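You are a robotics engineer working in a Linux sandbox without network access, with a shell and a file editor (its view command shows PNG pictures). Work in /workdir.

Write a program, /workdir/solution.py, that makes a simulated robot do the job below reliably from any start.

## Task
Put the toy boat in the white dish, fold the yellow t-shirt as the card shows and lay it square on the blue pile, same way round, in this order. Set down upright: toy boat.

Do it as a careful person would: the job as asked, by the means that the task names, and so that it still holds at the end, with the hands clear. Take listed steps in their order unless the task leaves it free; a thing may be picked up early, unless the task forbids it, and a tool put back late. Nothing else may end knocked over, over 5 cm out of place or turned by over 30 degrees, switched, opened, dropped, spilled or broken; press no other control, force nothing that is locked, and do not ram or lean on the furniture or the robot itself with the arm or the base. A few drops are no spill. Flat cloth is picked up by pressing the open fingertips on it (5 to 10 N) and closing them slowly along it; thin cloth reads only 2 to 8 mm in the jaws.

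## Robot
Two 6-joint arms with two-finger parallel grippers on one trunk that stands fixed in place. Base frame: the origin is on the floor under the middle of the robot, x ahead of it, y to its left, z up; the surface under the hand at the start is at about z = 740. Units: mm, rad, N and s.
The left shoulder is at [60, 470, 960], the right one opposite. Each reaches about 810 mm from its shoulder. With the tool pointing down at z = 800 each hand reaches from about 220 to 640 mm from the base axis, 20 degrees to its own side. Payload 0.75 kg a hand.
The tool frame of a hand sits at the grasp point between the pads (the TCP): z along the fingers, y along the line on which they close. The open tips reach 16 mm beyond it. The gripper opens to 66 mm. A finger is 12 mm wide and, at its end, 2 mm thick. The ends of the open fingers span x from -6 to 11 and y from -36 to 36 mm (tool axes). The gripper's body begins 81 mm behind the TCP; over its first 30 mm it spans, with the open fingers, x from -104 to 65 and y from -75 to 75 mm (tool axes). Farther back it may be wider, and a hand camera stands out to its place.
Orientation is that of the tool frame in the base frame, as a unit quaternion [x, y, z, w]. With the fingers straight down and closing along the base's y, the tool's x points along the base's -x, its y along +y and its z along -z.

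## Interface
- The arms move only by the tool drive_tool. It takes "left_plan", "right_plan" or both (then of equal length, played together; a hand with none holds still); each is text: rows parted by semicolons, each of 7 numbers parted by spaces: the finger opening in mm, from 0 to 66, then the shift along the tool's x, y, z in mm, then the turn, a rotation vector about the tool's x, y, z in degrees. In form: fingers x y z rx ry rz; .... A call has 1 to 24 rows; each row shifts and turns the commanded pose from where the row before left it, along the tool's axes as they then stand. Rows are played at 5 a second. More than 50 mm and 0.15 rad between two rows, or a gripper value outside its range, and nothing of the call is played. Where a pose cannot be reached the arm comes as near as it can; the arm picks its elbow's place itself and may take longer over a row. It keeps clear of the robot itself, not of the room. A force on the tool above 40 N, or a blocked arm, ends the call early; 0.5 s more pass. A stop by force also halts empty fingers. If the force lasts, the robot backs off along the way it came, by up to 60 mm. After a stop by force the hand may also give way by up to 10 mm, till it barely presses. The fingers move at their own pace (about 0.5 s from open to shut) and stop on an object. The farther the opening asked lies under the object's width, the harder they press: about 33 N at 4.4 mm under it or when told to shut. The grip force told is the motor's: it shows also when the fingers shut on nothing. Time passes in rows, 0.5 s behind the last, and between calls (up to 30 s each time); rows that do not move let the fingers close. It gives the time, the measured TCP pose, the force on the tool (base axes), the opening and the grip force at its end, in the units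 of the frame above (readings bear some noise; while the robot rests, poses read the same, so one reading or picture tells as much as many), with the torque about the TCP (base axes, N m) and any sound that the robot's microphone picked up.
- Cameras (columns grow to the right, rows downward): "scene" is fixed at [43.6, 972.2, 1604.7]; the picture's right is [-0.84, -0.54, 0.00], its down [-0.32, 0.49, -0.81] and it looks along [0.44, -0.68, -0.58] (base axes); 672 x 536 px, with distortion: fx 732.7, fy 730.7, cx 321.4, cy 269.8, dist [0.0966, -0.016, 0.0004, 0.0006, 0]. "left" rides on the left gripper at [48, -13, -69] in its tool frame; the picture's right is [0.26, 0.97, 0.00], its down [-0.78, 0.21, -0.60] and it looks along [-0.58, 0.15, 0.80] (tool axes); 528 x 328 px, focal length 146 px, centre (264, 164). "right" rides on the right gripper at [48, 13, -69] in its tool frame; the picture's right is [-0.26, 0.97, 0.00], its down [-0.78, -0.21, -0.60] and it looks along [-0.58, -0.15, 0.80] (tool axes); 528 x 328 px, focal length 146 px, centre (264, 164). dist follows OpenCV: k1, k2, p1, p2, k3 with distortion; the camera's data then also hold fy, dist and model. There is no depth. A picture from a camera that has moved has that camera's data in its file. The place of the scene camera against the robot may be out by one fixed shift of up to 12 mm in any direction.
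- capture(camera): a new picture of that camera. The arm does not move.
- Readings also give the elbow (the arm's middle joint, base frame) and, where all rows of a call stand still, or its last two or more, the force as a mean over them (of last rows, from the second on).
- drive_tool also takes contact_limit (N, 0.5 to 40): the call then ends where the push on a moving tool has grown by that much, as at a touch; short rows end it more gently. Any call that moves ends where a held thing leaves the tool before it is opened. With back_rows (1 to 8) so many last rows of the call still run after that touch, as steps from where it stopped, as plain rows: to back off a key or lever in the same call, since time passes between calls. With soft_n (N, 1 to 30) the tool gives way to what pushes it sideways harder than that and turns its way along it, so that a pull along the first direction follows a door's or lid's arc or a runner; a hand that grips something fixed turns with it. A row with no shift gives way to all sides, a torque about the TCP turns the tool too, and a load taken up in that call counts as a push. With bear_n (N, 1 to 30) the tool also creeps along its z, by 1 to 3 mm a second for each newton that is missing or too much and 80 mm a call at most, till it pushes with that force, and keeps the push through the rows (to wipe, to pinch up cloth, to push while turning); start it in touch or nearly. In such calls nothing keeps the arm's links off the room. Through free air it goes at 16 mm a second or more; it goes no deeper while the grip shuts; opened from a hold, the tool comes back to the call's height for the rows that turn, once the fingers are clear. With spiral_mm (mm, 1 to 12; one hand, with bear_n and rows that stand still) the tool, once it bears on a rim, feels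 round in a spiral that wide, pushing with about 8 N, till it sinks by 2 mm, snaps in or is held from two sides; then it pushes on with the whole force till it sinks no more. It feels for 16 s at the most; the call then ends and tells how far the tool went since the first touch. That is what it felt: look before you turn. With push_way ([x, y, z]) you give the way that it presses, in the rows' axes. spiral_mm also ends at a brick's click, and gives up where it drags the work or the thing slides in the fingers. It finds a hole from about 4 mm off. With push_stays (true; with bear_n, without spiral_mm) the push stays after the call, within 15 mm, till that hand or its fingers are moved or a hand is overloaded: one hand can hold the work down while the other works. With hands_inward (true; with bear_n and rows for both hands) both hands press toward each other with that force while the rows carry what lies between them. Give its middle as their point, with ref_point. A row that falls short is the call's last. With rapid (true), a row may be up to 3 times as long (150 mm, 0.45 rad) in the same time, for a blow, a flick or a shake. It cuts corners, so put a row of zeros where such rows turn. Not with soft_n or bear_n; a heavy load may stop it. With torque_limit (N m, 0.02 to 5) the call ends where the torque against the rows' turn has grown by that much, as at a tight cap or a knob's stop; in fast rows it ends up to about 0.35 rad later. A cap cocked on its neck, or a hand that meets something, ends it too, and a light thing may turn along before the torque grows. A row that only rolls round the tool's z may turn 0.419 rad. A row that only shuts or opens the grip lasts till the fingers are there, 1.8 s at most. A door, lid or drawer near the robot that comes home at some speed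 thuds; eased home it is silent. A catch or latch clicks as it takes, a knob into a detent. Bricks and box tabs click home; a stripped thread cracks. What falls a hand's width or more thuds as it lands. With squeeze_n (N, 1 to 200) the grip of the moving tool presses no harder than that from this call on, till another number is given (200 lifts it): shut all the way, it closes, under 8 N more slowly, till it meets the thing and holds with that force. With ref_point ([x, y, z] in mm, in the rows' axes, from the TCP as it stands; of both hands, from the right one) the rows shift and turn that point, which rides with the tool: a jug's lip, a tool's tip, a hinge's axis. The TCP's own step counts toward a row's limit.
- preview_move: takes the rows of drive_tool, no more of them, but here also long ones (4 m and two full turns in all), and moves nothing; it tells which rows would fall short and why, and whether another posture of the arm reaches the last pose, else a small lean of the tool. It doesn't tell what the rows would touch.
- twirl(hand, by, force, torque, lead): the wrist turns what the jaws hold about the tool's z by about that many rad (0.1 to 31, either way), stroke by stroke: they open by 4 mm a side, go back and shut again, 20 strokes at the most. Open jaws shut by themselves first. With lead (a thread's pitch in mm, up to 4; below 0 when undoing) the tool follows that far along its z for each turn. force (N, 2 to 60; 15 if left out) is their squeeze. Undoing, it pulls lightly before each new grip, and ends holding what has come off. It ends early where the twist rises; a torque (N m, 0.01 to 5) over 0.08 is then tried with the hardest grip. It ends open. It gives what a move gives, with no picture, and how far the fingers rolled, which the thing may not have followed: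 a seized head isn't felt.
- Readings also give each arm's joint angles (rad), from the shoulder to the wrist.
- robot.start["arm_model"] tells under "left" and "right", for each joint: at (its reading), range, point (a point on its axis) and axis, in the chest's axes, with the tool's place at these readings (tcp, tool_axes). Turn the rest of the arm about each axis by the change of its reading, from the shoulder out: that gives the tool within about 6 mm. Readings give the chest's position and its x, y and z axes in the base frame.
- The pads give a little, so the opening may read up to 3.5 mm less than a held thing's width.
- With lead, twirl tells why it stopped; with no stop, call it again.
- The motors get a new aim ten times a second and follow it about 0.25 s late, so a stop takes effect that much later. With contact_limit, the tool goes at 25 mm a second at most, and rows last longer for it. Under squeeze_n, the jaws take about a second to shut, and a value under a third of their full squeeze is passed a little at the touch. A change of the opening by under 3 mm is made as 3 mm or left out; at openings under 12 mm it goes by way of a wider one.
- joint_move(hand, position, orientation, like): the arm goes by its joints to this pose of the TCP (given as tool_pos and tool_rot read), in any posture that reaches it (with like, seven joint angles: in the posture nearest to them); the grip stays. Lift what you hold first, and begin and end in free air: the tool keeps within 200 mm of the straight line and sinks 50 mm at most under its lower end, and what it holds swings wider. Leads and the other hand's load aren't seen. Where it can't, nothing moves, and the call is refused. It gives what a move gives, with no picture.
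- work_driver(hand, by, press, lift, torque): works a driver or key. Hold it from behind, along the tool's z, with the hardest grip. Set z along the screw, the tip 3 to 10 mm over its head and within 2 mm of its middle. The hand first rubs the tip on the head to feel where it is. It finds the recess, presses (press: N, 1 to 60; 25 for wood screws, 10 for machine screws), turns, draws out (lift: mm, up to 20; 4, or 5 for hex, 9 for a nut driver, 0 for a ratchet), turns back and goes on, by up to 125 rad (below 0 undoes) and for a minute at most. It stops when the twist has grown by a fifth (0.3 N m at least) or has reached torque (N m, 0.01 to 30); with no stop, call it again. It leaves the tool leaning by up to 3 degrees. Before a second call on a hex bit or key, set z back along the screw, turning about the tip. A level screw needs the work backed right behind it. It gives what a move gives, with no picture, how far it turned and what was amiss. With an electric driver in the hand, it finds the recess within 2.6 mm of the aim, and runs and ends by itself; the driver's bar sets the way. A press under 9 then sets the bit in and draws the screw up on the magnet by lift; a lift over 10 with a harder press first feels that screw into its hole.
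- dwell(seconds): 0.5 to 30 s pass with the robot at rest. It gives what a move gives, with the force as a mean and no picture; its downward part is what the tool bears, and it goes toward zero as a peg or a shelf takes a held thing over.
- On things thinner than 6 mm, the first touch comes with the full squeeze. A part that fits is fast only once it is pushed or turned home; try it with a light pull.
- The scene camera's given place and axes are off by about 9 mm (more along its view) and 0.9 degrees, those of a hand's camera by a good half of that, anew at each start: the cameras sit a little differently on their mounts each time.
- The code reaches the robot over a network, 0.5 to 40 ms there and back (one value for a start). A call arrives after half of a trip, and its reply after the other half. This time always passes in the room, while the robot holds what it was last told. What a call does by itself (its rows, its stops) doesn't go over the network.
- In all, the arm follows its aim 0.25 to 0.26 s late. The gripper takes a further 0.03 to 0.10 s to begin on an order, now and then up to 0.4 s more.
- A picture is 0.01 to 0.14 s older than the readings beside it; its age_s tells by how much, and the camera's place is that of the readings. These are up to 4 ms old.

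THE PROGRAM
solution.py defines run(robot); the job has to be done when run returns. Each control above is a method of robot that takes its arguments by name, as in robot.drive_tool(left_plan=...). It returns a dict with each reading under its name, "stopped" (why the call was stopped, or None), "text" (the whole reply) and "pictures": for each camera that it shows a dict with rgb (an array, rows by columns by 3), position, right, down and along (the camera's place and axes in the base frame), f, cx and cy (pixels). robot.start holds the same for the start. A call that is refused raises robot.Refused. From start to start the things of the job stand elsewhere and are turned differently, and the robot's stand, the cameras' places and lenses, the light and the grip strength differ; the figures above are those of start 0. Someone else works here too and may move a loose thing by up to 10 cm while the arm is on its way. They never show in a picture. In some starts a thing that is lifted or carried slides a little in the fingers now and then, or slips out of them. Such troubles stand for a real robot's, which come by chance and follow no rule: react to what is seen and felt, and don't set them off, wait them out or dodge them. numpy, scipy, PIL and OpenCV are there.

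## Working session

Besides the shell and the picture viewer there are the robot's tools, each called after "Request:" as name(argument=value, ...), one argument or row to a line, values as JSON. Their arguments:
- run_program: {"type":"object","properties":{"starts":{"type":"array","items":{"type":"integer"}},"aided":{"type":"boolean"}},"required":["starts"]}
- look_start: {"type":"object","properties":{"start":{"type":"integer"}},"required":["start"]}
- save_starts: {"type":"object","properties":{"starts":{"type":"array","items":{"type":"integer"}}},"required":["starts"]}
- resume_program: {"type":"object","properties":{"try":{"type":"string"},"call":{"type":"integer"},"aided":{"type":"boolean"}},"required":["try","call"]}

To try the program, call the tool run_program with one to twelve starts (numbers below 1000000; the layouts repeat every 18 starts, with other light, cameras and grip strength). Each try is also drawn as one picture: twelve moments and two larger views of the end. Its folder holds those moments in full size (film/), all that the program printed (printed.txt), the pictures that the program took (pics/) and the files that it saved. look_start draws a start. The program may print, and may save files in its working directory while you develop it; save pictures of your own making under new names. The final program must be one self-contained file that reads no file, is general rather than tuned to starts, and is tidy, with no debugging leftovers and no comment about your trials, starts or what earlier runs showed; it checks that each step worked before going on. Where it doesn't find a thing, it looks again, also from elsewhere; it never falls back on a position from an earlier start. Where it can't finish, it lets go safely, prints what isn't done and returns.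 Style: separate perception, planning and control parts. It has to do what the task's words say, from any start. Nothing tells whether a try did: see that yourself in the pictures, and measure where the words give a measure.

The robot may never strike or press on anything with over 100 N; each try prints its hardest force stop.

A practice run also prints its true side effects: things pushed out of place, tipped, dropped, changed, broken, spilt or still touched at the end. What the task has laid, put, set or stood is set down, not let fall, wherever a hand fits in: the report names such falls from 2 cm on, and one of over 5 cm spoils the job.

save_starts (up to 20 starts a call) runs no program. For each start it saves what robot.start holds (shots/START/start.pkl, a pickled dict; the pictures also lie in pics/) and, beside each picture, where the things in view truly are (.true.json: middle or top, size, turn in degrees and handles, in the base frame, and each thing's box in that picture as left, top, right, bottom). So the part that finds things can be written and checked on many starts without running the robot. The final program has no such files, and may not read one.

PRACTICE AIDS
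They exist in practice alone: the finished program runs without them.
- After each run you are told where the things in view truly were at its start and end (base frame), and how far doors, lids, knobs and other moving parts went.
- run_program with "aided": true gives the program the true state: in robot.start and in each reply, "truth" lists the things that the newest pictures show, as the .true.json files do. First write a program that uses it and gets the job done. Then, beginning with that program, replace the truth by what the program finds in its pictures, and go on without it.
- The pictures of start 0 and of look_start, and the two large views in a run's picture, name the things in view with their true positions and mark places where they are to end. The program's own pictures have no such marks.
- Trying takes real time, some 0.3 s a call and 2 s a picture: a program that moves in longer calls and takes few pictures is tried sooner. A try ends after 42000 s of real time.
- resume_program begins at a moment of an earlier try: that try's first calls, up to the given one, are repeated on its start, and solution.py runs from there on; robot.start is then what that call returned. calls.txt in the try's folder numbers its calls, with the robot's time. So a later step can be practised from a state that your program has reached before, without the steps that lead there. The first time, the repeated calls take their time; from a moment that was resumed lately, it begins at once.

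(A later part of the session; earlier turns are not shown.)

```bash
cd /workdir/dev; cat src/p70_cloth.py src/p75_spread.py
```

```text
# ======================================================================================
# The job: handling cloth
# ======================================================================================

MIDDLE = np.array([400.0, -120.0])


class ClothHands:
    """Pinches, carries and lets go of cloth with one hand or both.

    `tips` and `axes` hold where the last planned leg leaves each hand that grips the cloth.
    """

    def __init__(self, bench):
        self.bench, self.arms = bench, bench.arms
        self.tips, self.axes = {}, {}

    def _press_and_shut(self, poses, opening, firmly):
        """Presses the open fingertips on the cloth and shuts them; leaning ones slide ahead as they press."""
        arms = self.arms
        poses = {hand: moved(pose, at_height(pose.R[:, 2], 0) * -15) for hand, pose in poses.items()}
        self.bench.travel({h: moved(pose, UP * 45) for h, pose in poses.items()}, dict.fromkeys(poses, opening))
        arms.move(Leg({h: moved(pose, UP * 16) for h, pose in poses.items()}, step=15))
        if any(arms.tip(hand)[2] > tip_of(pose)[2] + 32 for hand, pose in poses.items()):
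            raise Mishap("something is in the fingers' way")
        arms.settle(list(poses), tries=1)
        arms.move(Leg({h: moved(pose, -UP * 2) for h, pose in poses.items()}, step=9))
        arms.move(Leg(grips=dict.fromkeys(poses, opening), rows=4), bear_n=10.0 if firmly else 7.0)
        t0 = arms.time  #DBG
        steps = np.linspace(opening, SHUT, int(np.ceil(opening / (6 if firmly else 9))) + 1)[1:]
        easing = 0.4 if firmly else 1.1
        arms.move(*(Leg({h: moved(pose, UP * (easing * k - 1)) for h, pose in poses.items()}, dict.fromkeys(poses, grip))
                    for k, grip in enumerate([*steps, SHUT])))
        print('  shut %.1f' % (arms.time - t0), *[(h, arms.opening[h], arms.robot.last[h + '_grasp_force'], tip_of(poses[h]), arms.tip(h) - tip_of(poses[h]), round(np.degrees(yaw_of(poses[h].R))), round(np.degrees(np.arccos(-poses[h].R[2, 2])))) for h in poses], 'FIRM' * firmly)  #DBG
        for hand in poses:
            arms.book_creep(hand)
            self.tips[hand], self.axes[hand] = tip_of(arms.goal[hand]), arms.goal[hand].R
        self.bench.busy = set(self.tips)

    def pinch(self, grasps, opening=32.0, z=TABLE_Z):
        """Pinches up cloth with each hand at its grasp; one that stays empty tries harder, and a little elsewhere."""
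        for inset, turn in ((0.0, 0.0), (10.0, 0.5), (22.0, -0.5)):
            todo = {hand: inside(grasp._replace(inward=grasp.inward + turn), inset)
                    for hand, grasp in grasps.items() if hand not in self.tips}
            poses = pinch_poses(self.bench.room, todo, z, {hand: self.arms.goal[hand] for hand in self.tips})
            if poses is None and len(todo) == 2:
                return self._pinch_in_turn(grasps, opening)
            if poses is None:
                raise Mishap("the cloth is out of reach")
            self._press_and_shut(poses, min(opening + inset, OPEN), firmly=inset > 0)
            empty = [hand for hand in poses if self.arms.opening[hand] < 1.0]
            if not empty:
                return
            self.release(empty)
        raise Mishap("the fingers don't catch the cloth")

    def _pinch_in_turn(self, grasps, opening):
        """For grasps close together: the right hand takes hold first, then leans out of the left one's way."""
        self.pinch({"right": grasps["right"]}, opening)
        toward = heading(grasps["left"].point - grasps["right"].point)
        self.axes["right"] = leaned(self.arms.goal["right"], 0.55, toward).R
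        self.carry(self.shift(UP * 20, 15))
        self.pinch({"left": grasps["left"]}, opening)

    def leg(self, tips, step=30.0):
        """Takes the fingertips straight to {hand: point}."""
        self.tips.update(tips)
        return [Leg({hand: tip_pose(tip, self.axes[hand]) for hand, tip in tips.items()}, step=step)]

    def shift(self, by, step=30.0):
        return self.leg({hand: tip + by for hand, tip in self.tips.items()}, step)

    def span(self):
        return norm(self.tips["left"] - self.tips["right"])

    def lift_apart(self, height, span):
        """Raises both hands and draws them at least `span` apart."""
        out = unit(self.tips["left"] - self.tips["right"]) * max(span - self.span(), 0) / 2
        return self.leg(shift_into_reach({hand: tip + UP * height - MIRROR[hand] * out for hand, tip in self.tips.items()}))

    def arc(self, ends, heights, end_z):
        """Takes the fingertips to {hand: place} on half an ellipse each, as a page is turned."""
        starts, legs = dict(self.tips), []
        self.axes = {hand: tool_axes(yaw_of(self.axes[hand])) for hand in ends}
        for angle in np.linspace(0, np.pi, 7)[1:]:
            share, floor = (1 - np.cos(angle)) / 2, np.interp(angle, [0, np.pi / 2], [TABLE_Z + 5, end_z])
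            legs += self.leg({h: at_height(starts[h][:2] * (1 - share) + ends[h] * share, floor + heights[h] * np.sin(angle))
                              for h in ends}, 22)
        return legs

    def pair(self, frame, u, span, z, step, upright=False):
        """Takes both hands to either side of a frame's axis, turning them about their middle."""
        middle, apart = (self.tips["left"] + self.tips["right"]) / 2, self.tips["left"] - self.tips["right"]
        turn = wrap(frame.yaw + np.pi / 2 - heading(apart))
        pieces, legs = int(abs(turn) / 0.35) + 1, []
        for t in np.arange(1, pieces + 1) / pieces:
            half = at_height(direction(heading(apart) + turn * t), 0) * (norm(apart) * (1 - t) + span * t) / 2
            centre = middle * (1 - t) + at_height(frame.world((u, 0)), z) * t
            tips = shift_into_reach({"left": centre + half, "right": centre - half})
            for hand in HANDS:
                self.axes[hand] = rot_z(turn / pieces) @ self.axes[hand]
                if upright:
                    natural = azimuth(hand, tips[hand])
                    self.axes[hand] = tool_axes(natural + np.clip(wrap(yaw_of(self.axes[hand]) - natural), -0.9, 0.9))
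            legs += self.leg(tips, step)
        return legs

    def carry(self, *ways):
        """Plays lists of legs and checks that the cloth is still held."""
        if not self.arms.move(*itertools.chain(*ways)) or any(self.arms.opening[hand] < 0.6 for hand in self.tips):
            raise Mishap("the cloth slipped or the move was cut short")

    def release(self, hands=None, opening=28.0, away={}):
        """Opens the fingers and lifts them off, first a little way aside if `away` says so."""
        arms, hands = self.arms, hands or list(self.tips)
        if not hands:
            return
        aside = {hand: moved(arms.goal[hand], at_height(away.get(hand, (0, 0)), 0)) for hand in hands}
        arms.move(Leg(grips=dict.fromkeys(hands, opening)), Leg(),
                  *(Leg({hand: moved(aside[hand], UP * rise) for hand in hands}, step=step) for rise, step in ((6, 15), (70, 32))))
        for hand in hands:
            del self.tips[hand]
        self.bench.busy = set(self.tips)

    def put_down(self):
        """Lets go of whatever is held; cloth that hangs is first lowered onto the middle of the table."""
        arms = self.arms
        holding = [hand for hand in self.tips if arms.opening[hand] > 0.6 and arms.tip(hand)[2] > TABLE_Z + 130]
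        if holding:
            hand = holding[0]
            if other(hand) in self.tips:
                self.release([other(hand)])
            self.bench.travel({other(hand): parked(other(hand))})
            self.axes[hand] = tool_axes(azimuth(hand, MIDDLE))
            arms.move(*self.leg({hand: at_height(MIDDLE + (0, -60), max(arms.tip(hand)[2], TABLE_Z + 300))}),
                      *self.leg({hand: at_height(MIDDLE + (0, 60), TABLE_Z + 50)}))
        self.release()


# ======================================================================================
# The job: spreading the shirt out
# ======================================================================================

HEM_SPAN = 2 * HALF_WIDTH - 24
FREE_SPAN = 272.0
ROUNDS = 16


class Spreader:
    """Turns a heap into a shirt that lies flat and face down.

    Stretched between two of its tips and laid down, the shirt soon shows its hem.
    Held by the hem's corners, it hangs open.
    """

    def __init__(self, bench, hands):
        self.bench, self.hands, self.arms = bench, hands, bench.arms
        self.flat = plan_flat_lay(bench.room)
        self.tried = []

    def overview(self):
        shots = []
        for x in (275, 505):
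            shots += self.bench.look({"left": (x, 40, TABLE_Z), "right": (x, -280, TABLE_Z)}, 400, 0.0)
        return Cloth(shots, self.bench.room, TABLE_Z + 5)

    def hang(self, frame, u, span, height, step):
        return self.hands.pair(frame, u, span, TABLE_Z + height, step, upright=True)

    def stretch(self, frame, u, height):
        """Draws the hands apart until the cloth between them holds them back; gives that distance."""
        hands, arms = self.hands, self.arms
        span = max(hands.span(), FREE_SPAN)
        hands.carry(hands.lift_apart(100, span), self.hang(frame, u, span, height, 44))
        while span < 560 and span - norm(arms.tip("left") - arms.tip("right")) < 42:
            span += 30
            hands.carry(self.hang(frame, u, span, height, 30))
            print('   stretch %.0f %.0f' % (span, norm(arms.tip("left") - arms.tip("right"))))  #DBG
        return norm(arms.tip("left") - arms.tip("right"))

    def open_up(self, cloth):
        """Stretches the shirt between its likely sleeves and lays it down toward the robot."""
        hands, frame = self.hands, plan_open_lay(self.bench.room)
        grasps = plan_sleeve_grasps(cloth, self.bench.room, self.tried)
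        if grasps is None:
            raise Trouble("the shirt is out of reach")
        DBG.show('tips', cloth, [g.point for g in grasps.values()], [cloth.stitched_edge()])  #DBG
        self.tried.append([grasp.point for grasp in grasps.values()])
        hands.pinch(grasps)
        span = self.stretch(frame, -150, 460)
        DBG.scene('stretch')  #DBG
        hands.carry(*(self.hang(frame, u, max(span - slack, FREE_SPAN), height, step)
                      for u, height, slack, step in ((-10, 440, 0, 30), (0, 405, 0, 12), (-270, 130, 0, 42), (-350, 40, 30, 36))))
        self.tried = [[tip[:2] for tip in hands.tips.values()]]
        hands.release()

    def lay_flat(self, grasps):
        """Lets the shirt hang from its hem and lays it on the table, collar first."""
        hands, frame = self.hands, self.flat
        hands.pinch(grasps)
        apart = norm(grasps["left"].point - grasps["right"].point)
        span = np.clip(HEM_SPAN - 10, apart, 1.25 * apart) + 4
        if DBG.lift_first:  #DBG
            here = hem_frame(grasps["left"].point, grasps["right"].point)  #DBG
            hands.carry(hands.shift(UP * 70), self.hang(here, LENGTH - 130, span, 330, 40), self.hang(here, LENGTH - 130, span, 500, 36), self.hang(frame, 10, span, 500, 36), self.hang(frame, -10, span, 450, 12))  #DBG
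        else:  #DBG
            hands.carry(hands.shift(UP * 70), self.hang(frame, 170, span, 380, 40), self.hang(frame, 10, span, 465, 36), self.hang(frame, -10, span, 450, 12))  #DBG
        DBG.scene('hem')  #DBG
        hands.carry(*(self.hang(frame, u, span, height, step)
                      for u, height, step in ((-5, 430, 20), (365, 40, 36), (390, 25, 25), (415, 7, 20))))
        hands.release(opening=24, away={hand: turned((8, -8 * MIRROR[hand]), frame.yaw) for hand in HANDS})

    def swap_hem(self, grasps):
        """Turns the hem to where each hand reaches the other's corner; gives those grasps."""
        hands, frame = self.hands, plan_hem_swap(self.bench.room)
        hands.pinch(grasps)
        hands.carry(hands.shift(UP * 70), self.hang(frame, -180, HEM_SPAN, 220, 40),
                    self.hang(frame, -25, HEM_SPAN, 35, 36), self.hang(frame, 0, HEM_SPAN, 10, 20))
        hands.release(opening=24)
        return hem_grasps(self.overview(), self.bench.room, Frame(frame.world((14 - LENGTH, 0)), frame.yaw), True)

    def run(self):
        """Gives the frame of the shirt once it lies ready for folding."""
        hangs = 0
        for _ in range(ROUNDS):
            cloth = self.overview()
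            face_up, whole = cloth.printed > 1200, cloth.fit(FLAT_OUTLINE, self.flat)
            print('whole', whole, round(cloth.agreement(FLAT_OUTLINE, whole), 2), near_frame(whole, self.flat))  #DBG
            if not face_up and cloth.agreement(FLAT_OUTLINE, whole) > 0.8 and near_frame(whole, self.flat):
                DBG.show('flat', cloth, [], [whole.world(FLAT_OUTLINE)])  #DBG
                return whole
            frame = cloth.fitted_hem() or cloth.stitched_hem()
            print('hem fit', 'F' if cloth.fitted_hem() else 'S' if frame else '-', frame, 'print', cloth.printed)  #DBG
            try:
                if frame and hangs < 3:
                    hangs += 1
                    grasps = hem_grasps(cloth, self.bench.room, frame, face_up)
                    DBG.show('hem', cloth, [g.point for g in grasps.values()], [frame.world(HEM_END)])  #DBG
                    if not takeable(self.bench.room, grasps):
                        grasps = self.swap_hem({other(hand): grasp for hand, grasp in grasps.items()})
                    self.lay_flat(grasps)
                else:
                    hangs = 0
                    self.open_up(cloth)
            except Mishap as mishap:
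                print("Looking at the shirt again:", mishap)
                self.hands.put_down()
        raise Trouble("the shirt would not lie flat")


def hem_grasps(cloth, room, frame, face_up):
    """The hem's corners, each for the hand that has to hold it if the shirt is to be laid face down."""
    grasps = {}
    for hand in HANDS:
        side = MIRROR[hand] if face_up else -MIRROR[hand]
        outward = frame.yaw + side * np.pi / 4
        near = norm(cloth.points - frame.world((LENGTH, side * HALF_WIDTH))) < 110
        if near.any():
            grasps[hand] = off_the_things(room, Grasp(cloth.farthest(direction(outward), near, 24), outward + np.pi))
        if grasps.get(hand) is None:
            raise Mishap("a corner of the hem can't be taken")
    return grasps


def near_frame(frame, wanted):
    ends = [(0, 0), (LENGTH, 0)]
    return norm(frame.world(ends) - wanted.world(ends)).max() < 55
```

```bash
cd /workdir/dev; cat src/p80_fold.py src/p85_stack.py
```

```text
# ======================================================================================
# The job: folding the shirt
# ======================================================================================

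LEFT_OUTLINE = np.vstack([COLLAR, SHOULDER_SEAM, SIDE_SEAM, HEM[HEM[:, 1] > -60]])
STRIP_SIDE = np.array([(u, fold_line(u)) for u in range(60, 401, 20)])
STRIP_OUTLINE = np.vstack([COLLAR, HEM[np.abs(HEM[:, 1]) < 60], STRIP_SIDE, mirrored(STRIP_SIDE)])


class Folder:
    """Folds the face-down shirt: both sides in, then the hem to the collar. Side 1 is left, -1 right."""

    def __init__(self, bench, hands, frame):
        self.bench, self.hands, self.frame = bench, hands, frame
        self.cloth = None

    def view(self, u):
        return self.bench.look({"right": at_height(self.frame.world((u, 0)), TABLE_Z)}, 400, self.frame.yaw)

    def look(self, outline):
        """Sees the cloth afresh, and finds the shirt's frame by the part of its outline that should show."""
        self.cloth = Cloth(self.view(90) + self.view(340), self.bench.room, TABLE_Z + 10)
        self.frame = self.cloth.fit(outline, self.frame)
        print('frame', self.frame.centre, round(np.degrees(self.frame.yaw), 1), round(self.cloth.agreement(outline, self.frame), 2), ' '.join('%d:%d/%d' % (u, self.cloth.edge(self.frame, u, 1), self.cloth.edge(self.frame, u, -1)) for u in range(40, 440, 40)))  #DBG
        DBG.show('fold', self.cloth, [], [self.frame.world(outline), self.frame.world(STRIP_OUTLINE)])  #DBG
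        if self.cloth.agreement(outline, self.frame, 18.0) < 0.6:
            raise Mishap("the shirt has lost its shape")

    def corner(self, side):
        return self.frame.local(self.cloth.farthest(turned((1, side), self.frame.yaw), band=26))

    def sleeve(self, side):
        """The outermost place on a sleeve that the fingers can get at."""
        cloth, room = self.cloth, self.bench.room
        rim = cloth.points[(np.abs(cloth.depth(cloth.points) - 12) < 2) & (cloth.points[:, 0] > 215)
                           & (room.pile.distance(cloth.points) > 36)]
        local = self.frame.local(rim)
        return local[np.argmax(side * local[:, 1] - 0.012 * (local[:, 0] - 130) ** 2)]

    def bulge(self, side, first, last):
        """How far the cloth sticks out most over a fold line between two u, and where to take it there."""
        over, u = max((self.cloth.edge(self.frame, u, side) - fold_line(u), u) for u in range(first, last + 1, 15))
        return over, np.array([u, side * (fold_line(u) + over - EDGE_INSET)])

    def turn_in(self, points, onto=None, short=0.0, high=0.0):
        """Folds one side over, holding it at {hand: point}; the shirt is first drawn `onto` a new frame."""
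        hands, frame = self.hands, self.frame
        side = np.sign(next(iter(points.values()))[1])
        hands.pinch({hand: Grasp(frame.world(point), frame.yaw - side * np.pi / 2) for hand, point in points.items()})
        if onto is not None:
            self.frame = frame = onto
            hands.carry(hands.leg({hand: at_height(frame.world(point), TABLE_Z + 15) for hand, point in points.items()}, 16))
        ends = {hand: frame.world(folded_in(point, short)) for hand, point in points.items()}
        print('turn in', points, {hand: folded_in(point, short) for hand, point in points.items()})  #DBG
        heights = {hand: max(0.72 * (abs(v) - fold_line(u)), 45) + high for hand, (u, v) in points.items()}
        hands.carry(hands.arc(ends, heights, TABLE_Z + 13))
        hands.release(opening=24, away=dict.fromkeys(points, turned((0, -10 * side), frame.yaw)))

    def sides(self):
        """The right side, which only the right hand reaches, in two goes; the left with both hands."""
        self.look(FLAT_OUTLINE)
        if DBG.variant == 0:  #DBG
            self.turn_in({"right": self.corner(-1)}, short=26)  #DBG
        elif DBG.variant == 1:  #DBG
            self.turn_in({"right": np.array([350, EDGE_INSET - self.cloth.edge(self.frame, 350, -1)])}, short=6)  #DBG
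        else:  #DBG
            self.turn_in({"right": self.corner(-1)}, short=20, high=55)  #DBG
        self.look(LEFT_OUTLINE)
        self.turn_in({"right": self.sleeve(-1)})
        self.look(LEFT_OUTLINE)
        over, point = self.bulge(-1, 370, 400)
        if over > 20:
            self.turn_in({"right": point})
            self.look(LEFT_OUTLINE)
        sleeve = self.sleeve(1)
        self.turn_in({"right": sleeve, "left": self.corner(1)}, plan_strip(self.bench.room, self.frame, sleeve))

    def trim(self):
        """Rolls in what still sticks out over a fold line."""
        self.look(STRIP_OUTLINE)
        for _ in range(3):
            over, point = max((self.bulge(side, 70, 400) for side in (1, -1)), key=lambda bulge: bulge[0])
            if over < 20:
                return
            print('trim', over, point)  #DBG
            self.turn_in({nearest_hand(self.frame.world(point)): point})
            self.look(STRIP_OUTLINE)

    def hem(self):
        """Rolls the hem's half over the collar's, low and taut so that it lies down smooth."""
        hands, frame = self.hands, self.frame
        corners = {"left": self.corner(1), "right": self.corner(-1)}
        print('hem', corners)  #DBG
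        hands.pinch({hand: Grasp(frame.world(corners[hand]), frame.yaw + np.pi, frame.yaw + MIRROR[hand] * 1.2)
                     for hand in HANDS}, 36)
        paths = {hand: hem_path(frame, hands.tips[hand], yaw_of(hands.axes[hand])) for hand in HANDS}
        hands.carry(*(hands.leg(shift_into_reach({hand: paths[hand][k] for hand in HANDS}), step)
                      for k, step in enumerate((15, 25, 25, 25, 20, 12))))
        DBG.scene('hemdown')  #DBG
        hands.release(opening=24, away=dict.fromkeys(HANDS, turned((-8, 0), frame.yaw)))

    def package(self):
        """The folded shirt's box, which points from the collar to the fold, and the grasps to lift it by."""
        cloth = Cloth(self.view(50) + self.view(150), self.bench.room, TABLE_Z + 16)
        box = folded_box(cloth.mask, self.frame.yaw)
        grasps = plan_fold_grasps(cloth, box)
        print('package', box, round(np.degrees(box.yaw - self.frame.yaw), 1), [self.frame.local(g.point) for g in grasps.values()])  #DBG
        DBG.show('package', cloth, [g.point for g in grasps.values()], [traced(np.vstack([box.corners(), box.corners()[:1]]))])  #DBG
        if np.abs(box.size - self.bench.room.pile.size - (-15, 10)).max() > 45:
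            raise Mishap("the shirt has not folded to the right size")
        return box, grasps, {hand: (self.frame.local(grasp.point)[0] - 3, box.local(grasp.point)[1] - 4 * MIRROR[hand])
                             for hand, grasp in grasps.items()}

    def run(self):
        self.sides()
        self.trim()
        self.hem()
        return self.package()


# ======================================================================================
# The job: onto the pile
# ======================================================================================

BOTH_FLAPS = 4.0


class Stacker:
    """Turns the folded shirt over onto the pile.

    A pile that the right hand can't reach is slid nearer for that time; `home` is where it stood.
    """

    def __init__(self, bench, hands):
        self.bench, self.hands, self.arms = bench, hands, bench.arms
        self.home = None

    def view(self, box):
        return [shot for u in (-50, 45) for shot in self.bench.look({"left": at_height(box.world((u, 0)), PILE_TOP)}, 390, box.yaw)]

    def find_pile(self):
        """Measures the pile from straight above."""
        pile = self.bench.room.pile
        for _ in range(3):
            blue = largest(blue_mask(self.view(pile), PILE_TOP - 6))
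            if CLOTH.area(blue) < 15000:
                raise Trouble("the pile can't be seen")
            seen, pile = pile, folded_box(blue, pile.yaw)
            print('pile', pile, DBG.R.truth.get('folded blue t-shirt', {}).get('centre'), DBG.R.truth.get('folded blue t-shirt', {}).get('yaw'))  #DBG
            if norm(seen.centre - pile.centre) < 20:
                break
        self.bench.room = self.bench.room._replace(pile=pile)

    def push_pile(self, place):
        """Slides the pile sideways along the table."""
        arms, room = self.arms, self.bench.room
        self.home = self.home or room.pile
        first, last = pushing_poses(room.pile, place)
        self.bench.travel({"left": moved(first, UP * 90)}, {"left": OPEN})
        arms.move(Leg({"left": moved(first, UP * 6)}, step=25))
        arms.settle(["left"], tries=1)
        arms.move(Leg({"left": first}), Leg({"left": last}, step=10))
        print('pushed', room.pile.local(place.centre), arms.tip('left') - tip_of(last), arms.force['left'])  #DBG
        back = moved(last, unit(first.p - last.p) * 26)
        arms.move(Leg({"left": back}, step=20), Leg({"left": moved(back, UP * 100)}))
        self.bench.room = room._replace(pile=place)

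    def fetch_pile(self, paths):
        self.find_pile()
        for _ in range(3):
            pile = self.bench.room.pile
            place = plan_pile_place(pile, paths)
            if norm(place.centre - pile.centre) < 7:
                return
            self.push_pile(place._replace(centre=place.world((0, -10))))
            self.find_pile()

    def return_pile(self):
        if self.home is not None and abs(self.bench.room.pile.local(self.home.centre)[1]) > 15:
            self.push_pile(self.home)

    def take_fold(self, package, grasps):
        """Pinches the fold; a hand that has only the outer layer takes it again, nearer to the side."""
        hands = self.hands
        for again in (True, False):
            hands.pinch(grasps, 60)
            hands.carry(hands.shift(UP * 30, 12))
            print('fold held', self.arms.opening)  #DBG
            thin = [hand for hand in HANDS if self.arms.opening[hand] < BOTH_FLAPS]
            if not (thin and again):
                return
            hands.carry(hands.shift(-UP * 26, 12))
            hands.release(thin, opening=50)
            grasps = {hand: grasp._replace(point=grasp.point + turned((-10, -6 * MIRROR[hand]), package.yaw))
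                      for hand, grasp in grasps.items()}

    def turn_over(self, package, grasps, grips):
        """Lifts the package by its fold, and lays it collar first so that its underside comes up."""
        hands, paths = self.hands, laying_paths(grips)
        self.fetch_pile(paths)
        self.take_fold(package, grasps)
        pile = self.bench.room.pile
        (first, _, height), span = (paths["left"][0] + paths["right"][0]) / 2, grips["left"][1] - grips["right"][1]
        hands.carry(hands.pair(package, 0, span, TABLE_Z + height - 45, 22), hands.pair(package, -30, span, PILE_TOP + height, 22))
        print('hanging', self.arms.opening, grips)  #DBG
        hands.carry(hands.pair(pile, first, span, PILE_TOP + height, 34),
                    hands.leg({hand: over_pile(pile, paths[hand][0]) for hand in HANDS}))
        DBG.scene('over'); DBG.hands('over')  #DBG
        for k, step in enumerate((12, 22, 22, 14), 1):
            hands.carry(hands.leg({hand: over_pile(pile, paths[hand][k]) for hand in HANDS}, step))
            if k == 2: DBG.scene('mid'); DBG.hands('mid')  #DBG
        self.arms.settle(HANDS, 5.0, 1)
        print('laid', *[(self.arms.tip(h) - hands.tips[h], self.arms.opening[h]) for h in HANDS])  #DBG
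        hands.release(opening=50, away=dict.fromkeys(HANDS, turned((-6, 0), pile.yaw)))

    def inspect(self):
        """What is amiss with the shirt on the pile."""
        pile = self.bench.room.pile
        cloth = Cloth(self.view(pile), self.bench.room, PILE_TOP + 16)
        package = folded_box(cloth.mask, pile.yaw)
        print('on pile', package, pile, 'off', pile.local(package.centre), round(np.degrees(package.yaw - pile.yaw), 1), round(misplacement(package, pile), 1))  #DBG
        DBG.show('pile', cloth, [], [traced(np.vstack([b.corners(), b.corners()[:1]])) for b in (package, pile)])  #DBG
        return flaws(package, cloth, pile)

    def clear(self):
        """Lifts the shirt off the pile by a shoulder, so that it falls open, and puts the pile back."""
        hands, pile = self.hands, self.bench.room.pile
        for _ in range(3):
            yellow = CLOTH.depth(yellow_mask(self.view(pile), PILE_TOP + 10)) > 14
            on_pile = CLOTH.xy[yellow & (pile.distance(CLOTH.xy) < -22)]
            if len(on_pile) == 0:
                break
            point = on_pile[np.argmax(pile.local(on_pile) @ (1, -0.5))]
            try:
                hands.pinch({"left": Grasp(point, pile.yaw + np.pi)}, 36, PILE_TOP)
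                hands.carry(hands.shift(UP * 120, 25), hands.leg({"left": at_height(pile.world((0, -40)), TABLE_Z + 470)}))
            except Mishap as mishap:
                print("Trying again:", mishap)
            hands.put_down()
        self.find_pile()
        self.return_pile()


# ======================================================================================
# The whole job
# ======================================================================================

ATTEMPTS = 4


def fold_and_stack(bench, boat_job):
    """Spreads, folds and stacks the shirt, and starts over as long as the result isn't neat."""
    hands = ClothHands(bench)
    stacker, amiss = Stacker(bench, hands), []
    try:
        for _ in range(ATTEMPTS):
            if amiss:
                print("Folding the shirt again:", "; ".join(amiss))
                stacker.clear()
            try:
                frame = Spreader(bench, hands).run()
                boat_job.run()
                stacker.turn_over(*Folder(bench, hands, frame).run())
                amiss = stacker.inspect()
            except Mishap as mishap:
                amiss = [str(mishap)]
                hands.put_down()
            if not amiss:
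                return
        raise Trouble("; ".join(amiss))
    finally:
        hands.put_down()
        stacker.return_pile()


def run(robot):
    bench = Bench(robot)
    DBG.bench = bench  #DBG
    undone = ["the toy boat is not in the dish", "the t-shirt is not folded neatly on the pile"]
    try:
        boat_job = BoatJob(bench, bench.survey())
        DBG.surveyed()  #DBG
        boat_job.run()
        del undone[0]
        fold_and_stack(bench, boat_job)
        print("Done.")
    except (Trouble, robot.Refused) as trouble:
        print(f"Not done: {' and '.join(undone)} ({trouble}).")
        DBG.trace()  #DBG
    bench.withdraw()
```

```bash
cd /workdir/dev; cat src/p47_shirt.py src/p55_clothplan.py; cat mock.py
```

```text
# ======================================================================================
# Perception: the yellow shirt
# ======================================================================================
# The shirt's frame has its origin between the collar's tips; u runs to the hem, v to the left.

LENGTH, HALF_WIDTH, ARMPIT = 432.0, 158.0, 185.0
CLOTH = Grid((60, -620), (780, 520), 2.0)


def traced(corners, spacing=10.0):
    """Evenly spaced points along a polyline."""
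    corners = np.asarray(corners, float)
    way = np.concatenate([[0], np.cumsum(norm(np.diff(corners, axis=0)))])
    at = np.linspace(0, way[-1], int(way[-1] / spacing) + 2)
    return np.column_stack([np.interp(at, way, corners[:, k]) for k in (0, 1)])


def mirrored(points):
    return np.asarray(points, float) * [1, -1]


HALF_COLLAR = traced([(13, 0), (10, 25), (1, 49), (15, 65)], 5)
COLLAR = np.vstack([HALF_COLLAR, mirrored(HALF_COLLAR)])
SHOULDER_SEAM = traced([(20, 75), (30, 100), (42, 130)])
SIDE_SEAM = traced([(ARMPIT + 20, HALF_WIDTH), (LENGTH - 30, HALF_WIDTH)])
HEM = traced([(LENGTH, -130), (LENGTH, 130)])
FLAT_OUTLINE = np.vstack([COLLAR, SHOULDER_SEAM, mirrored(SHOULDER_SEAM), SIDE_SEAM, mirrored(SIDE_SEAM), HEM])


HEM_END = np.vstack([HEM, SIDE_SEAM[-12:], mirrored(SIDE_SEAM[-12:])])
HEM_PANEL = Grid((LENGTH - 130, -130), (LENGTH - 34, 130), 4.0).xy.reshape(-1, 2)

Grasp = namedtuple("Grasp", "point inward facing", defaults=(None,))


def hem_frame(left, right):
    """The frame of a shirt with the hem's corners at these points."""
    yaw = heading(left - right) - np.pi / 2
    return Frame((left + right) / 2 - LENGTH * direction(yaw), yaw)


def outline_of(mask):
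    """Points round a mask on the CLOTH grid, 4 mm apart and anticlockwise, and the inward normal at each."""
    cells = max(cv2.findContours(mask.astype(np.uint8), cv2.RETR_EXTERNAL, cv2.CHAIN_APPROX_NONE)[0], key=len)
    ring = CLOTH.xy[cells[:, 0, 1], cells[:, 0, 0]]
    ring = ndimage.gaussian_filter1d(traced(np.vstack([ring, ring[:1]]), 4.0)[:-1], 2.0, axis=0, mode="wrap")
    return ring, turned(unit(np.roll(ring, -2, axis=0) - np.roll(ring, 2, axis=0)), np.pi / 2)


def folded_box(mask, yaw):
    """The rectangle that the edges of a folded shirt follow, with its long sides about along `yaw`."""
    ring, inward = outline_of(CLOTH.fill(hull(CLOTH, CLOTH.opened(mask, 6))))
    for _ in range(3):
        askew = wrap(2 * (heading(inward.T) - yaw) + np.pi) / 2
        yaw += np.average(askew, weights=np.exp(-(askew / 0.3) ** 2))
    low, high = np.percentile(turned(ring, -yaw), [7, 93], axis=0)
    return Box(turned((low + high) / 2, yaw), yaw, high - low)


def blue_mask(shots, z):
    picture, quality = mosaic(shots, CLOTH, z)
    return CLOTH.opened(is_blue(picture) & (quality > 0), 2)


def yellow_mask(shots, z):
    picture, quality = mosaic(shots, CLOTH, z)
    return CLOTH.opened(is_yellow(picture) & (quality > 0), 2)


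def slopes(function):
    """The Jacobian of a function that is only smooth over whole millimetres."""
    return lambda x: np.array([function(x + h) - function(x - h) for h in np.eye(len(x))]).T / 2


class Cloth:
    """The yellow shirt as seen from above. Its outline is what the pictures agree on at height z."""

    def __init__(self, shots, room, z):
        self.shots, self.z = shots, z  #DBG
        own = (room.card.distance(CLOTH.xy) > 0) & (room.dish.distance(CLOTH.xy) > -5)
        off_pile = room.pile.distance(CLOTH.xy) > 12
        votes, prints, weights = np.zeros((3,) + CLOTH.shape)
        for shot in shots:
            picture, quality = flatten(shot, CLOTH, z)
            yellow = CLOTH.opened(is_yellow(picture) & own & (quality > 0), 2)
            coloured = is_red(picture) & own | is_blue(picture) & off_pile
            printed = coloured & (CLOTH.depth(yellow) > -30) & (room.dish.distance(CLOTH.xy) > 0)
            shirt = CLOTH.closed(yellow | printed, 4)
            shirt |= (CLOTH.depth(CLOTH.depth(shirt) > -70) > 70) & (CLOTH.depth(CLOTH.opened(printed, 4)) > -80)
            votes += quality * ndimage.binary_fill_holes(shirt)
            prints += quality * printed
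            weights += quality
        self.mask = ndimage.binary_fill_holes(largest(CLOTH.opened(votes > 0.72 * weights, 4)))
        self.printed = CLOTH.area(self.mask & (prints > 0.4 * weights))
        self.depth_map = CLOTH.depth(self.mask)
        self.points = CLOTH.xy[self.mask]
        picture = mosaic(shots, CLOTH, z)[0]
        self.shade = np.log(np.maximum(picture[..., :2].mean(axis=2), 0.02))
        self.emblem = CLOTH.xy[largest(is_red(picture) & own & (self.depth_map > -25) & (self.shade > -2.5))]
        if CLOTH.area(self.mask) < 8000:
            raise Mishap("the shirt is not where it was expected")

    def depth(self, points):
        return CLOTH.sample(self.depth_map, points, -500.0)

    def fit(self, outline, guess):
        """The frame near `guess` that lays the outline's points best onto the cloth's edge."""
        def misses(x):
            return self.depth(Frame(x[:2], x[2] / 200).world(outline))

        x = np.append(guess.centre, guess.yaw * 200)
        for scale in (25.0, 8.0, 3.0):
            x = least_squares(misses, x, loss="cauchy", f_scale=scale, jac=slopes(misses)).x
        return Frame(x[:2], x[2] / 200)

    def agreement(self, outline, frame, within=9.0):
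        """The share of an outline that lies on the cloth's edge."""
        return np.mean(np.abs(self.depth(frame.world(outline))) < within)

    def creasing(self, points):
        """How strongly folds show in the shading at these points; about 0.04 for smooth cloth."""
        relief = cv2.GaussianBlur(self.shade, None, 1.0) - cv2.GaussianBlur(self.shade, None, 4.0)
        return np.percentile(np.abs(CLOTH.sample(relief, points)), 97)

    def stitched_edge(self):
        """The longest stretch of the outline that has a hem's stitching beside it, as points."""
        ring, inward = outline_of(self.mask)
        shade = CLOTH.sample(self.shade, ring[:, None] + inward[:, None] * np.arange(1.0, 27.0)[:, None])
        line = np.minimum(shade[:, :-10], shade[:, 10:]) - shade[:, 5:-5]
        line = ndimage.median_filter(ndimage.uniform_filter1d(line, 5, axis=0, mode="wrap").max(axis=1), 9, mode="wrap")
        bend = np.abs(wrap(np.roll(heading(inward.T), 4) - np.roll(heading(inward.T), -4)))
        stitched = (line > 0.022) & (bend < 0.6)
        start = np.argmin(stitched)
        return np.roll(ring, -start, axis=0)[largest(np.roll(stitched, -start))]

    def tips(self):
        """The corners and lobes that stick out, as (tip, inward direction, sharpness)."""
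        cover = cv2.filter2D(self.mask.astype(np.float32), -1, CLOTH.disc(44) / CLOTH.disc(44).sum())
        rim = CLOTH.xy[self.mask & (self.depth_map < 3)]
        sharpness = 0.5 - CLOTH.sample(cover, rim)
        found = []
        for k in np.argsort(-sharpness):
            if sharpness[k] > 0.1 and all(norm(rim[k] - tip) > 55 for tip, _, _ in found):
                near = self.points[norm(self.points - rim[k]) < 44]
                found.append((rim[k], heading(near.mean(axis=0) - rim[k]), sharpness[k]))
        return found

    def fitted_hem(self):
        """The shirt's frame by the outline of a smooth hem and the side seams next to it, or None."""
        best, best_score = None, 0.85
        for (a, _, _), (b, _, _) in itertools.permutations(self.tips(), 2):
            if 1.6 * HALF_WIDTH < norm(a - b) < 2.2 * HALF_WIDTH:
                frame = hem_frame(a, b)
                score = np.mean(self.depth(frame.world(HEM_PANEL)) > 0) ** 2
                if score > 0.6:
                    frame = self.fit(HEM_END, frame)
                    score *= self.agreement(HEM_END, frame, 14.0) * min(0.06 / self.creasing(frame.world(HEM_PANEL)), 1)
                    if score > best_score:
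                        best, best_score = frame, score
        return best

    def stitched_hem(self):
        """The shirt's frame by stitching that runs from one corner to another, farther than on a cuff; or None."""
        stitches, tips = self.stitched_edge(), np.array([tip for tip, _, _ in self.tips()])
        if len(stitches) < 45 or len(tips) < 2:
            return None
        gaps = norm(tips[:, None] - stitches[[-1, 0]])
        left, right = tips[gaps.argmin(axis=0)]
        return hem_frame(left, right) if gaps.min(axis=0).max() < 90 and 215 < norm(left - right) < 345 else None

    def edge(self, frame, u, side):
        """How far the cloth reaches to one side of a frame's axis at u (side +1: left, -1: right)."""
        local = frame.local(self.points)
        return (side * local[np.abs(local[:, 0] - u) < 6, 1]).max(initial=0.0)

    def farthest(self, way, among=None, band=18.0):
        """A point just inside the cloth where it reaches out farthest in a direction."""
        points = self.points if among is None else self.points[among]
        reach = points @ unit(way)
        tip = points[np.argmax(reach)]
        return points[(reach > reach.max() - band) & (norm(points - tip) < 2.5 * band)].mean(axis=0)


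# ======================================================================================
# Planning: where the shirt is laid
# ======================================================================================

PINCH_REACH = 720.0
EDGE_INSET = 12.0
FOLD_AT = 210.0
SEAM_ALLOWANCE = 6.0
SHIRT_FOOTPRINT = traced([(0, 52), (45, 135), (110, 222), (190, 195), (180, 158), (430, 156), (430, -156),
                          (180, -158), (190, -195), (110, -222), (45, -135), (0, -52)], 30)


def spare_reach(hand, tips):
    """How much farther from its shoulder the hand could bring its fingertips; less so close to the trunk."""
    tips = np.asarray(tips)
    most = np.interp(tips[..., 2] - TABLE_Z, [0, 50, 160, 260, 360, 460, 520], [722, 752, 778, 778, 768, 740, 718])
    cramped = np.maximum(280 - tips[..., 0], 0) * (tips[..., 2] < TRUNK_TOP)
    return most - 0.5 * cramped - norm(tips[..., :2] - SHOULDER[hand][:2])


def shift_into_reach(tips):
    """The same small shift added to all of {hand: point}, so that the hands get there."""
    shift = np.zeros(3)
    for _ in range(20):
        for hand, tip in tips.items():
            shift[:2] += direction(azimuth(hand, tip + shift)) * min(spare_reach(hand, tip + shift), 0)
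            shift[0] += max(215 - (tip + shift)[0], 0) * (tip[2] < TRUNK_TOP + 20)
    return {hand: tip + shift for hand, tip in tips.items()}


def free_table(room):
    """For each cell of the ROOM grid, how far cloth lying there is from harm."""
    return np.minimum.reduce([room.pile.distance(ROOM.xy), room.dish.distance(ROOM.xy) - 12,
                              room.card.distance(ROOM.xy) - 10, ROOM.depth(ROOM.fill(room.table)) + 30,
                              ROOM.xy[..., 0] - TRUNK_FACE])


def margins(room, origins, yaw, footprint, reaches):
    """For each origin, the room to spare round a footprint and in the (hand, point, distance) reaches."""
    spare = [ROOM.sample(free_table(room), origins[:, None] + turned(footprint, yaw), -100.0).min(axis=1)]
    spare += [most - norm(origins + turned(point, yaw) - SHOULDER[hand][:2]) for hand, point, most in reaches]
    return -10 * np.logaddexp.reduce(-np.array(spare) / 10)


def best_frame(room, grid, yaws, footprint, reaches):
    """Of the frames with an origin on the grid and one of the yaws (degrees), the one with most to spare."""
    origins, yaws = grid.xy.reshape(-1, 2), np.radians(yaws)
    spare = np.array([margins(room, origins, yaw, footprint, reaches) for yaw in yaws])
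    best_yaw, best_origin = np.unravel_index(spare.argmax(), spare.shape)
    print('best_frame', origins[best_origin], np.degrees(yaws[best_yaw]), spare.max())  #DBG
    return Frame(origins[best_origin], yaws[best_yaw])


def plan_open_lay(room):
    """Where a shirt that hangs from two tips first touches the table; it is laid from there along -u."""
    footprint = traced([(-350, 250), (-290, 250), (-240, 175), (-90, 175), (-90, -175), (-240, -175),
                        (-290, -250), (-350, -250)], 30)
    return best_frame(room, Grid((480, -340), (660, 0), 10), np.arange(-15, 31, 5), footprint,
                      [("left", (0, 200), 735), ("right", (0, -200), 735),
                       ("left", (-110, 150), 690), ("right", (-110, -150), 690)])


def plan_hem_swap(room):
    """Where the hem is put down so that either hand reaches either corner; u points away from the body."""
    footprint = traced([(20, 170), (20, -170), (-250, -170), (-250, 170), (20, 170)], 30)
    return best_frame(room, Grid((340, -140), (460, 60), 10), np.arange(70, 101, 5), footprint,
                      [(hand, (0, v), PINCH_REACH) for hand in HANDS for v in (-150, 150)] + [("left", (-180, 150), 750)])


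def plan_sleeve_grasps(cloth, room, tried):
    """The two tips of the cloth that are likeliest its sleeves: sharp, far apart and away from the hem.

    A heap's longest lobe is rather the collar. Pairs of points in `tried` come last.
    """
    tips, hem = cloth.tips(), cloth.stitched_edge()
    worth = np.array([400 * sharpness for _, _, sharpness in tips])
    points = np.array([tip for tip, _, _ in tips]).reshape(-1, 2)
    if len(tips) > 2 and CLOTH.area(cloth.mask) < 45000:
        worth[np.argmax(norm(points - cloth.points.mean(axis=0)) + worth)] -= 120
    elif len(hem) >= 30:
        worth -= 200 * (norm(points[:, None] - hem).min(axis=1) < 70)

    def score(pair):
        ends = points[list(pair)]
        repeats = sum(norm(ends[:, None] - earlier).min(axis=0).max() < 55 for earlier in tried)
        return worth[list(pair)].sum() + norm(ends[0] - ends[1]) - 300 * repeats + 0.1 * (ends[0, 1] - ends[1, 1])

    for pair in sorted(itertools.permutations(range(len(tips)), 2), key=score, reverse=True):
        grasps = {hand: off_the_things(room, Grasp(points[k] + direction(tips[k][1]) * 16, tips[k][1]))
                  for hand, k in zip(HANDS, pair)}
        if None not in grasps.values() and takeable(room, grasps):
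            return grasps
    return None


def takeable(room, grasps):
    """Whether both hands can pinch at their grasps at once, without crossing."""
    apart = grasps["left"].point - grasps["right"].point
    return (all(norm(grasp.point - SHOULDER[hand][:2]) < PINCH_REACH for hand, grasp in grasps.items())
            and apart[1] > -80 and norm(apart) > 140 and pinch_poses(room, grasps, TABLE_Z) is not None)


def fold_line(u):
    """How far from the shirt's middle its sides are folded in. The hem's half is narrower, to stay hidden."""
    return np.interp(u, [150, 420], [91, 78])


def folded_in(point, short):
    """Where a pinched point of the shirt's side has to be taken, with what the pinch and the bend use up."""
    u, v = point
    return np.array([u - 2, np.sign(v) * (fold_line(u) - 26 - 0.44 * (abs(v) - fold_line(u)) + short)])


def plan_strip(room, frame, sleeve):
    """Where to draw the shirt by its left side, so that both hands reach what the later folds need."""
    footprint = traced([(15, 55), (45, 85), (430, 90), (440, 0), (430, -100), (45, -85), (15, -55)], 30)
    reaches = [("left", (420, 70), 672), ("left", (45, 64), 740), ("right", (420, -70), 700), ("right", (210, -72), 700)]
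    shifts = Grid((-40, 0), (40, 120), 5).xy.reshape(-1, 2)
    best, best_score = frame, -np.inf
    for turn in np.radians(np.arange(-6, 9, 2)):
        pulls = shifts[(np.abs(shifts[:, 0]) <= 10 + shifts[:, 1]) & (shifts[:, 1] + turn * LENGTH >= 0)]
        origins = frame.world(pulls)
        score = (np.minimum(margins(room, origins, frame.yaw + turn, footprint, reaches), 0)
                 - np.maximum(235 - origins[:, 0], 0) / 3 - 0.15 * norm(pulls) - 40 * abs(turn))
        score[(origins + turned(sleeve, frame.yaw + turn))[:, 0] < min(212, frame.world(sleeve)[0] - 0.1)] = -np.inf
        if score.max() > best_score:
            best, best_score = Frame(origins[score.argmax()], frame.yaw + turn), score.max()
    return best


def hem_path(frame, tip, yaw):
    """Points that take a pinched corner of the hem over toward the collar.

    Jaws that close across the strip leave a loop of slack, so such a hand stops earlier.
    """
    start, v = frame.local(tip)
    end = 2 * (FOLD_AT + 16 + 30 * np.cos(yaw - frame.yaw) ** 2) - start
    share, heights = np.array([0.04, 0.2, 0.45, 0.68, 0.88, 1.0]), np.array([30, 80, 112, 112, 76, 44])
    return np.column_stack([frame.world([(start + (end - start) * t, v) for t in share]), TABLE_Z + heights])


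def plan_fold_grasps(cloth, package):
    """Where the hands take the package by its fold: near enough to the sides to catch the flaps as well."""
    local, grasps = package.local(cloth.points), {}
    for hand in HANDS:
        side = -MIRROR[hand]
        v = side * (np.percentile(side * local[np.abs(local[:, 0] - package.size[0] / 2 + 45) < 15, 1], 99) - 22)
        u = local[np.abs(local[:, 1] - v) < 8, 0].max() - 19
        grasps[hand] = Grasp(package.world((u, v)), package.yaw + np.pi, package.yaw - side * np.pi / 2)
    return grasps


def laying_paths(grips):
    """For each hand, the (u, v, height) on the pile that lay the hanging package down taut, collar first.

    `grips` tells how far from the collar, and how far to the left of its middle, each hand holds it.
    """
    collar = 6 + (np.mean([length for length, _ in grips.values()]) + 34) / 2
    paths = {}
    for hand, (length, v) in grips.items():
        first, last = collar - 9, collar - length
        paths[hand] = np.array([(first, v, length + 36), (first - 3, v, length), ((first + last) / 2, v, length / 2 + 12),
                                (last + 16, v, 42), (last, v, 14)])
    return paths


def over_pile(pile, points):
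    return np.concatenate([pile.world(points[..., :2]), PILE_TOP + points[..., 2:]], axis=-1)


def plan_pile_place(pile, paths):
    """The pile, shifted to its right as far as it takes for both hands to follow their paths over it."""
    for aside in np.arange(0.0, 240.0, 4.0):
        place = pile._replace(centre=pile.world((0, -aside)))
        if all(spare_reach(hand, over_pile(place, path)).min() >= 0 for hand, path in paths.items()):
            return place
    raise Trouble("the pile is out of reach")


def pushing_poses(pile, place):
    """First and last pose of two spread fingertips that push the pile sideways to a place, and square with it."""
    way = np.sign(pile.local(place.centre)[1])
    axes = tool_axes(place.yaw - np.pi / 2, -0.35 * way)
    touch = -way * (pile.size[1] / 2 + 11)
    return [tip_pose(at_height(point, TABLE_Z + 13), axes)
            for point in (pile.world((4, touch - 26 * way)), place.world((4, touch + 4 * way)))]


def flaws(package, cloth, pile):
    """In which ways a shirt on the pile is not folded neatly."""
    emblem = package.local(cloth.emblem)
    checks = {"it is not the size of the others": np.abs(package.size - pile.size - SEAM_ALLOWANCE).max() < 21,
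              "something sticks out": package.distance(cloth.points).max() < 14,
              "its front is not on top, in the middle": len(emblem) > 20 and emblem[:, 0].mean() < 0
              and abs(emblem[:, 1].mean()) < 20,
              "it doesn't lie square on the pile": misplacement(package, pile) < 19}
    print('  size', package.size - pile.size - SEAM_ALLOWANCE, 'out', package.distance(cloth.points).max(), 'emblem', len(emblem), emblem.mean(axis=0) if len(emblem) else None, 'crease', cloth.creasing(package.world(Grid((-10, -60), (60, 60), 4).xy.reshape(-1, 2))))  #DBG
    return [flaw for flaw, passed in checks.items() if not passed]


def misplacement(package, pile):
    """How far the package's corners are at most from where they would be if it lay square on the pile."""
    return np.abs(pile.local(package.corners()) - pile.local(pile._replace(size=package.size).corners())).max()


def plan_flat_lay(room):
    """The shirt's frame for folding: both hands must reach the hem, and the collar's end as well."""
    return best_frame(room, Grid((200, -400), (380, -100), 6), np.arange(10, 56, 3), SHIRT_FOOTPRINT,
                      [("left", (10, 146), 712), ("left", (415, 78), PINCH_REACH), ("left", (60, 70), PINCH_REACH),
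                       ("right", (420, -146), PINCH_REACH), ("right", (415, -78), PINCH_REACH)])


from exp import *
import io,contextlib,core
class Fake:
    """A robot that follows its commands exactly; records the closest approach of the two grippers."""
    class Refused(Exception): pass
    def __init__(s):
        s.P={h:parked(h) for h in HANDS}; s.o={h:66. for h in HANDS}; s.t=0.; s.held=0.; s.start=s.last=s.reply(); s.near=1e9; s.lean=0; s.trace=[]
    def reply(s):
        r={'time_s':s.t,'stopped':None,'text':''}
        for h in HANDS: r.update({h+'_tool_pos':s.P[h].p,h+'_tool_rot':Rotation.from_matrix(s.P[h].R).as_quat(),h+'_opening':max(s.o[h],3.),h+'_wrist_force':[0,0,0],h+'_grasp_force':0})
        s.last=r; return r
    def drive_tool(s,**kw):
        rows={h:[np.array(r.split(),float) for r in kw[h+'_plan'].split(';')] for h in HANDS if h+'_plan' in kw}
        n=len(list(rows.values())[0]); k=3 if kw.get('rapid') else 1; t=s.t
        for i in range(n):
            for h in rows:
                r=rows[h][i]; assert norm(r[1:4])<=50*k and np.radians(norm(r[4:]))<=0.15*k,(r,kw.keys())
                s.P[h]=Pose(s.P[h].p+s.P[h].R@r[1:4],s.P[h].R@from_rotvec(np.radians(r[4:]))); s.o[h]=r[0]
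            b={h:[s.P[h].p+s.P[h].R@np.array(c) for c in itertools.product((-90,0,65),(-70,0,70),(-85,-130))] for h in HANDS}
            s.near=min(s.near,norm(np.array(b['left'])[:,None]-np.array(b['right'])).min()); s.trace.append(dict(s.P))
        s.t+=n*0.2+0.5
        if min(s.o.values())<1: s.held+=s.t-t
        return s.reply()
    def joint_move(s,hand,position,orientation):
        s.P[hand]=Pose(np.array(position),Rotation.from_quat(orientation).as_matrix()); s.t+=0.8; return s.reply()
def bench(room):
    R=Fake(); B=Bench(R); B.room=room; B.arms.adrift=set()
    class E:
        def shoot(s,h): return None
    B.eyes=E(); DBG.show=lambda *a,**k:None; DBG.scene=lambda *a:None
    return R,B,ClothHands(B)
def fake(poly):
    c=Cloth.__new__(Cloth); c.mask=CLOTH.fill(np.asarray(poly,float)); c.points=CLOTH.xy[c.mask]; c.depth_map=CLOTH.depth(c.mask); return c
rooms=unp('/workdir/dev/rooms.pkl'); DBG.variant=0
```

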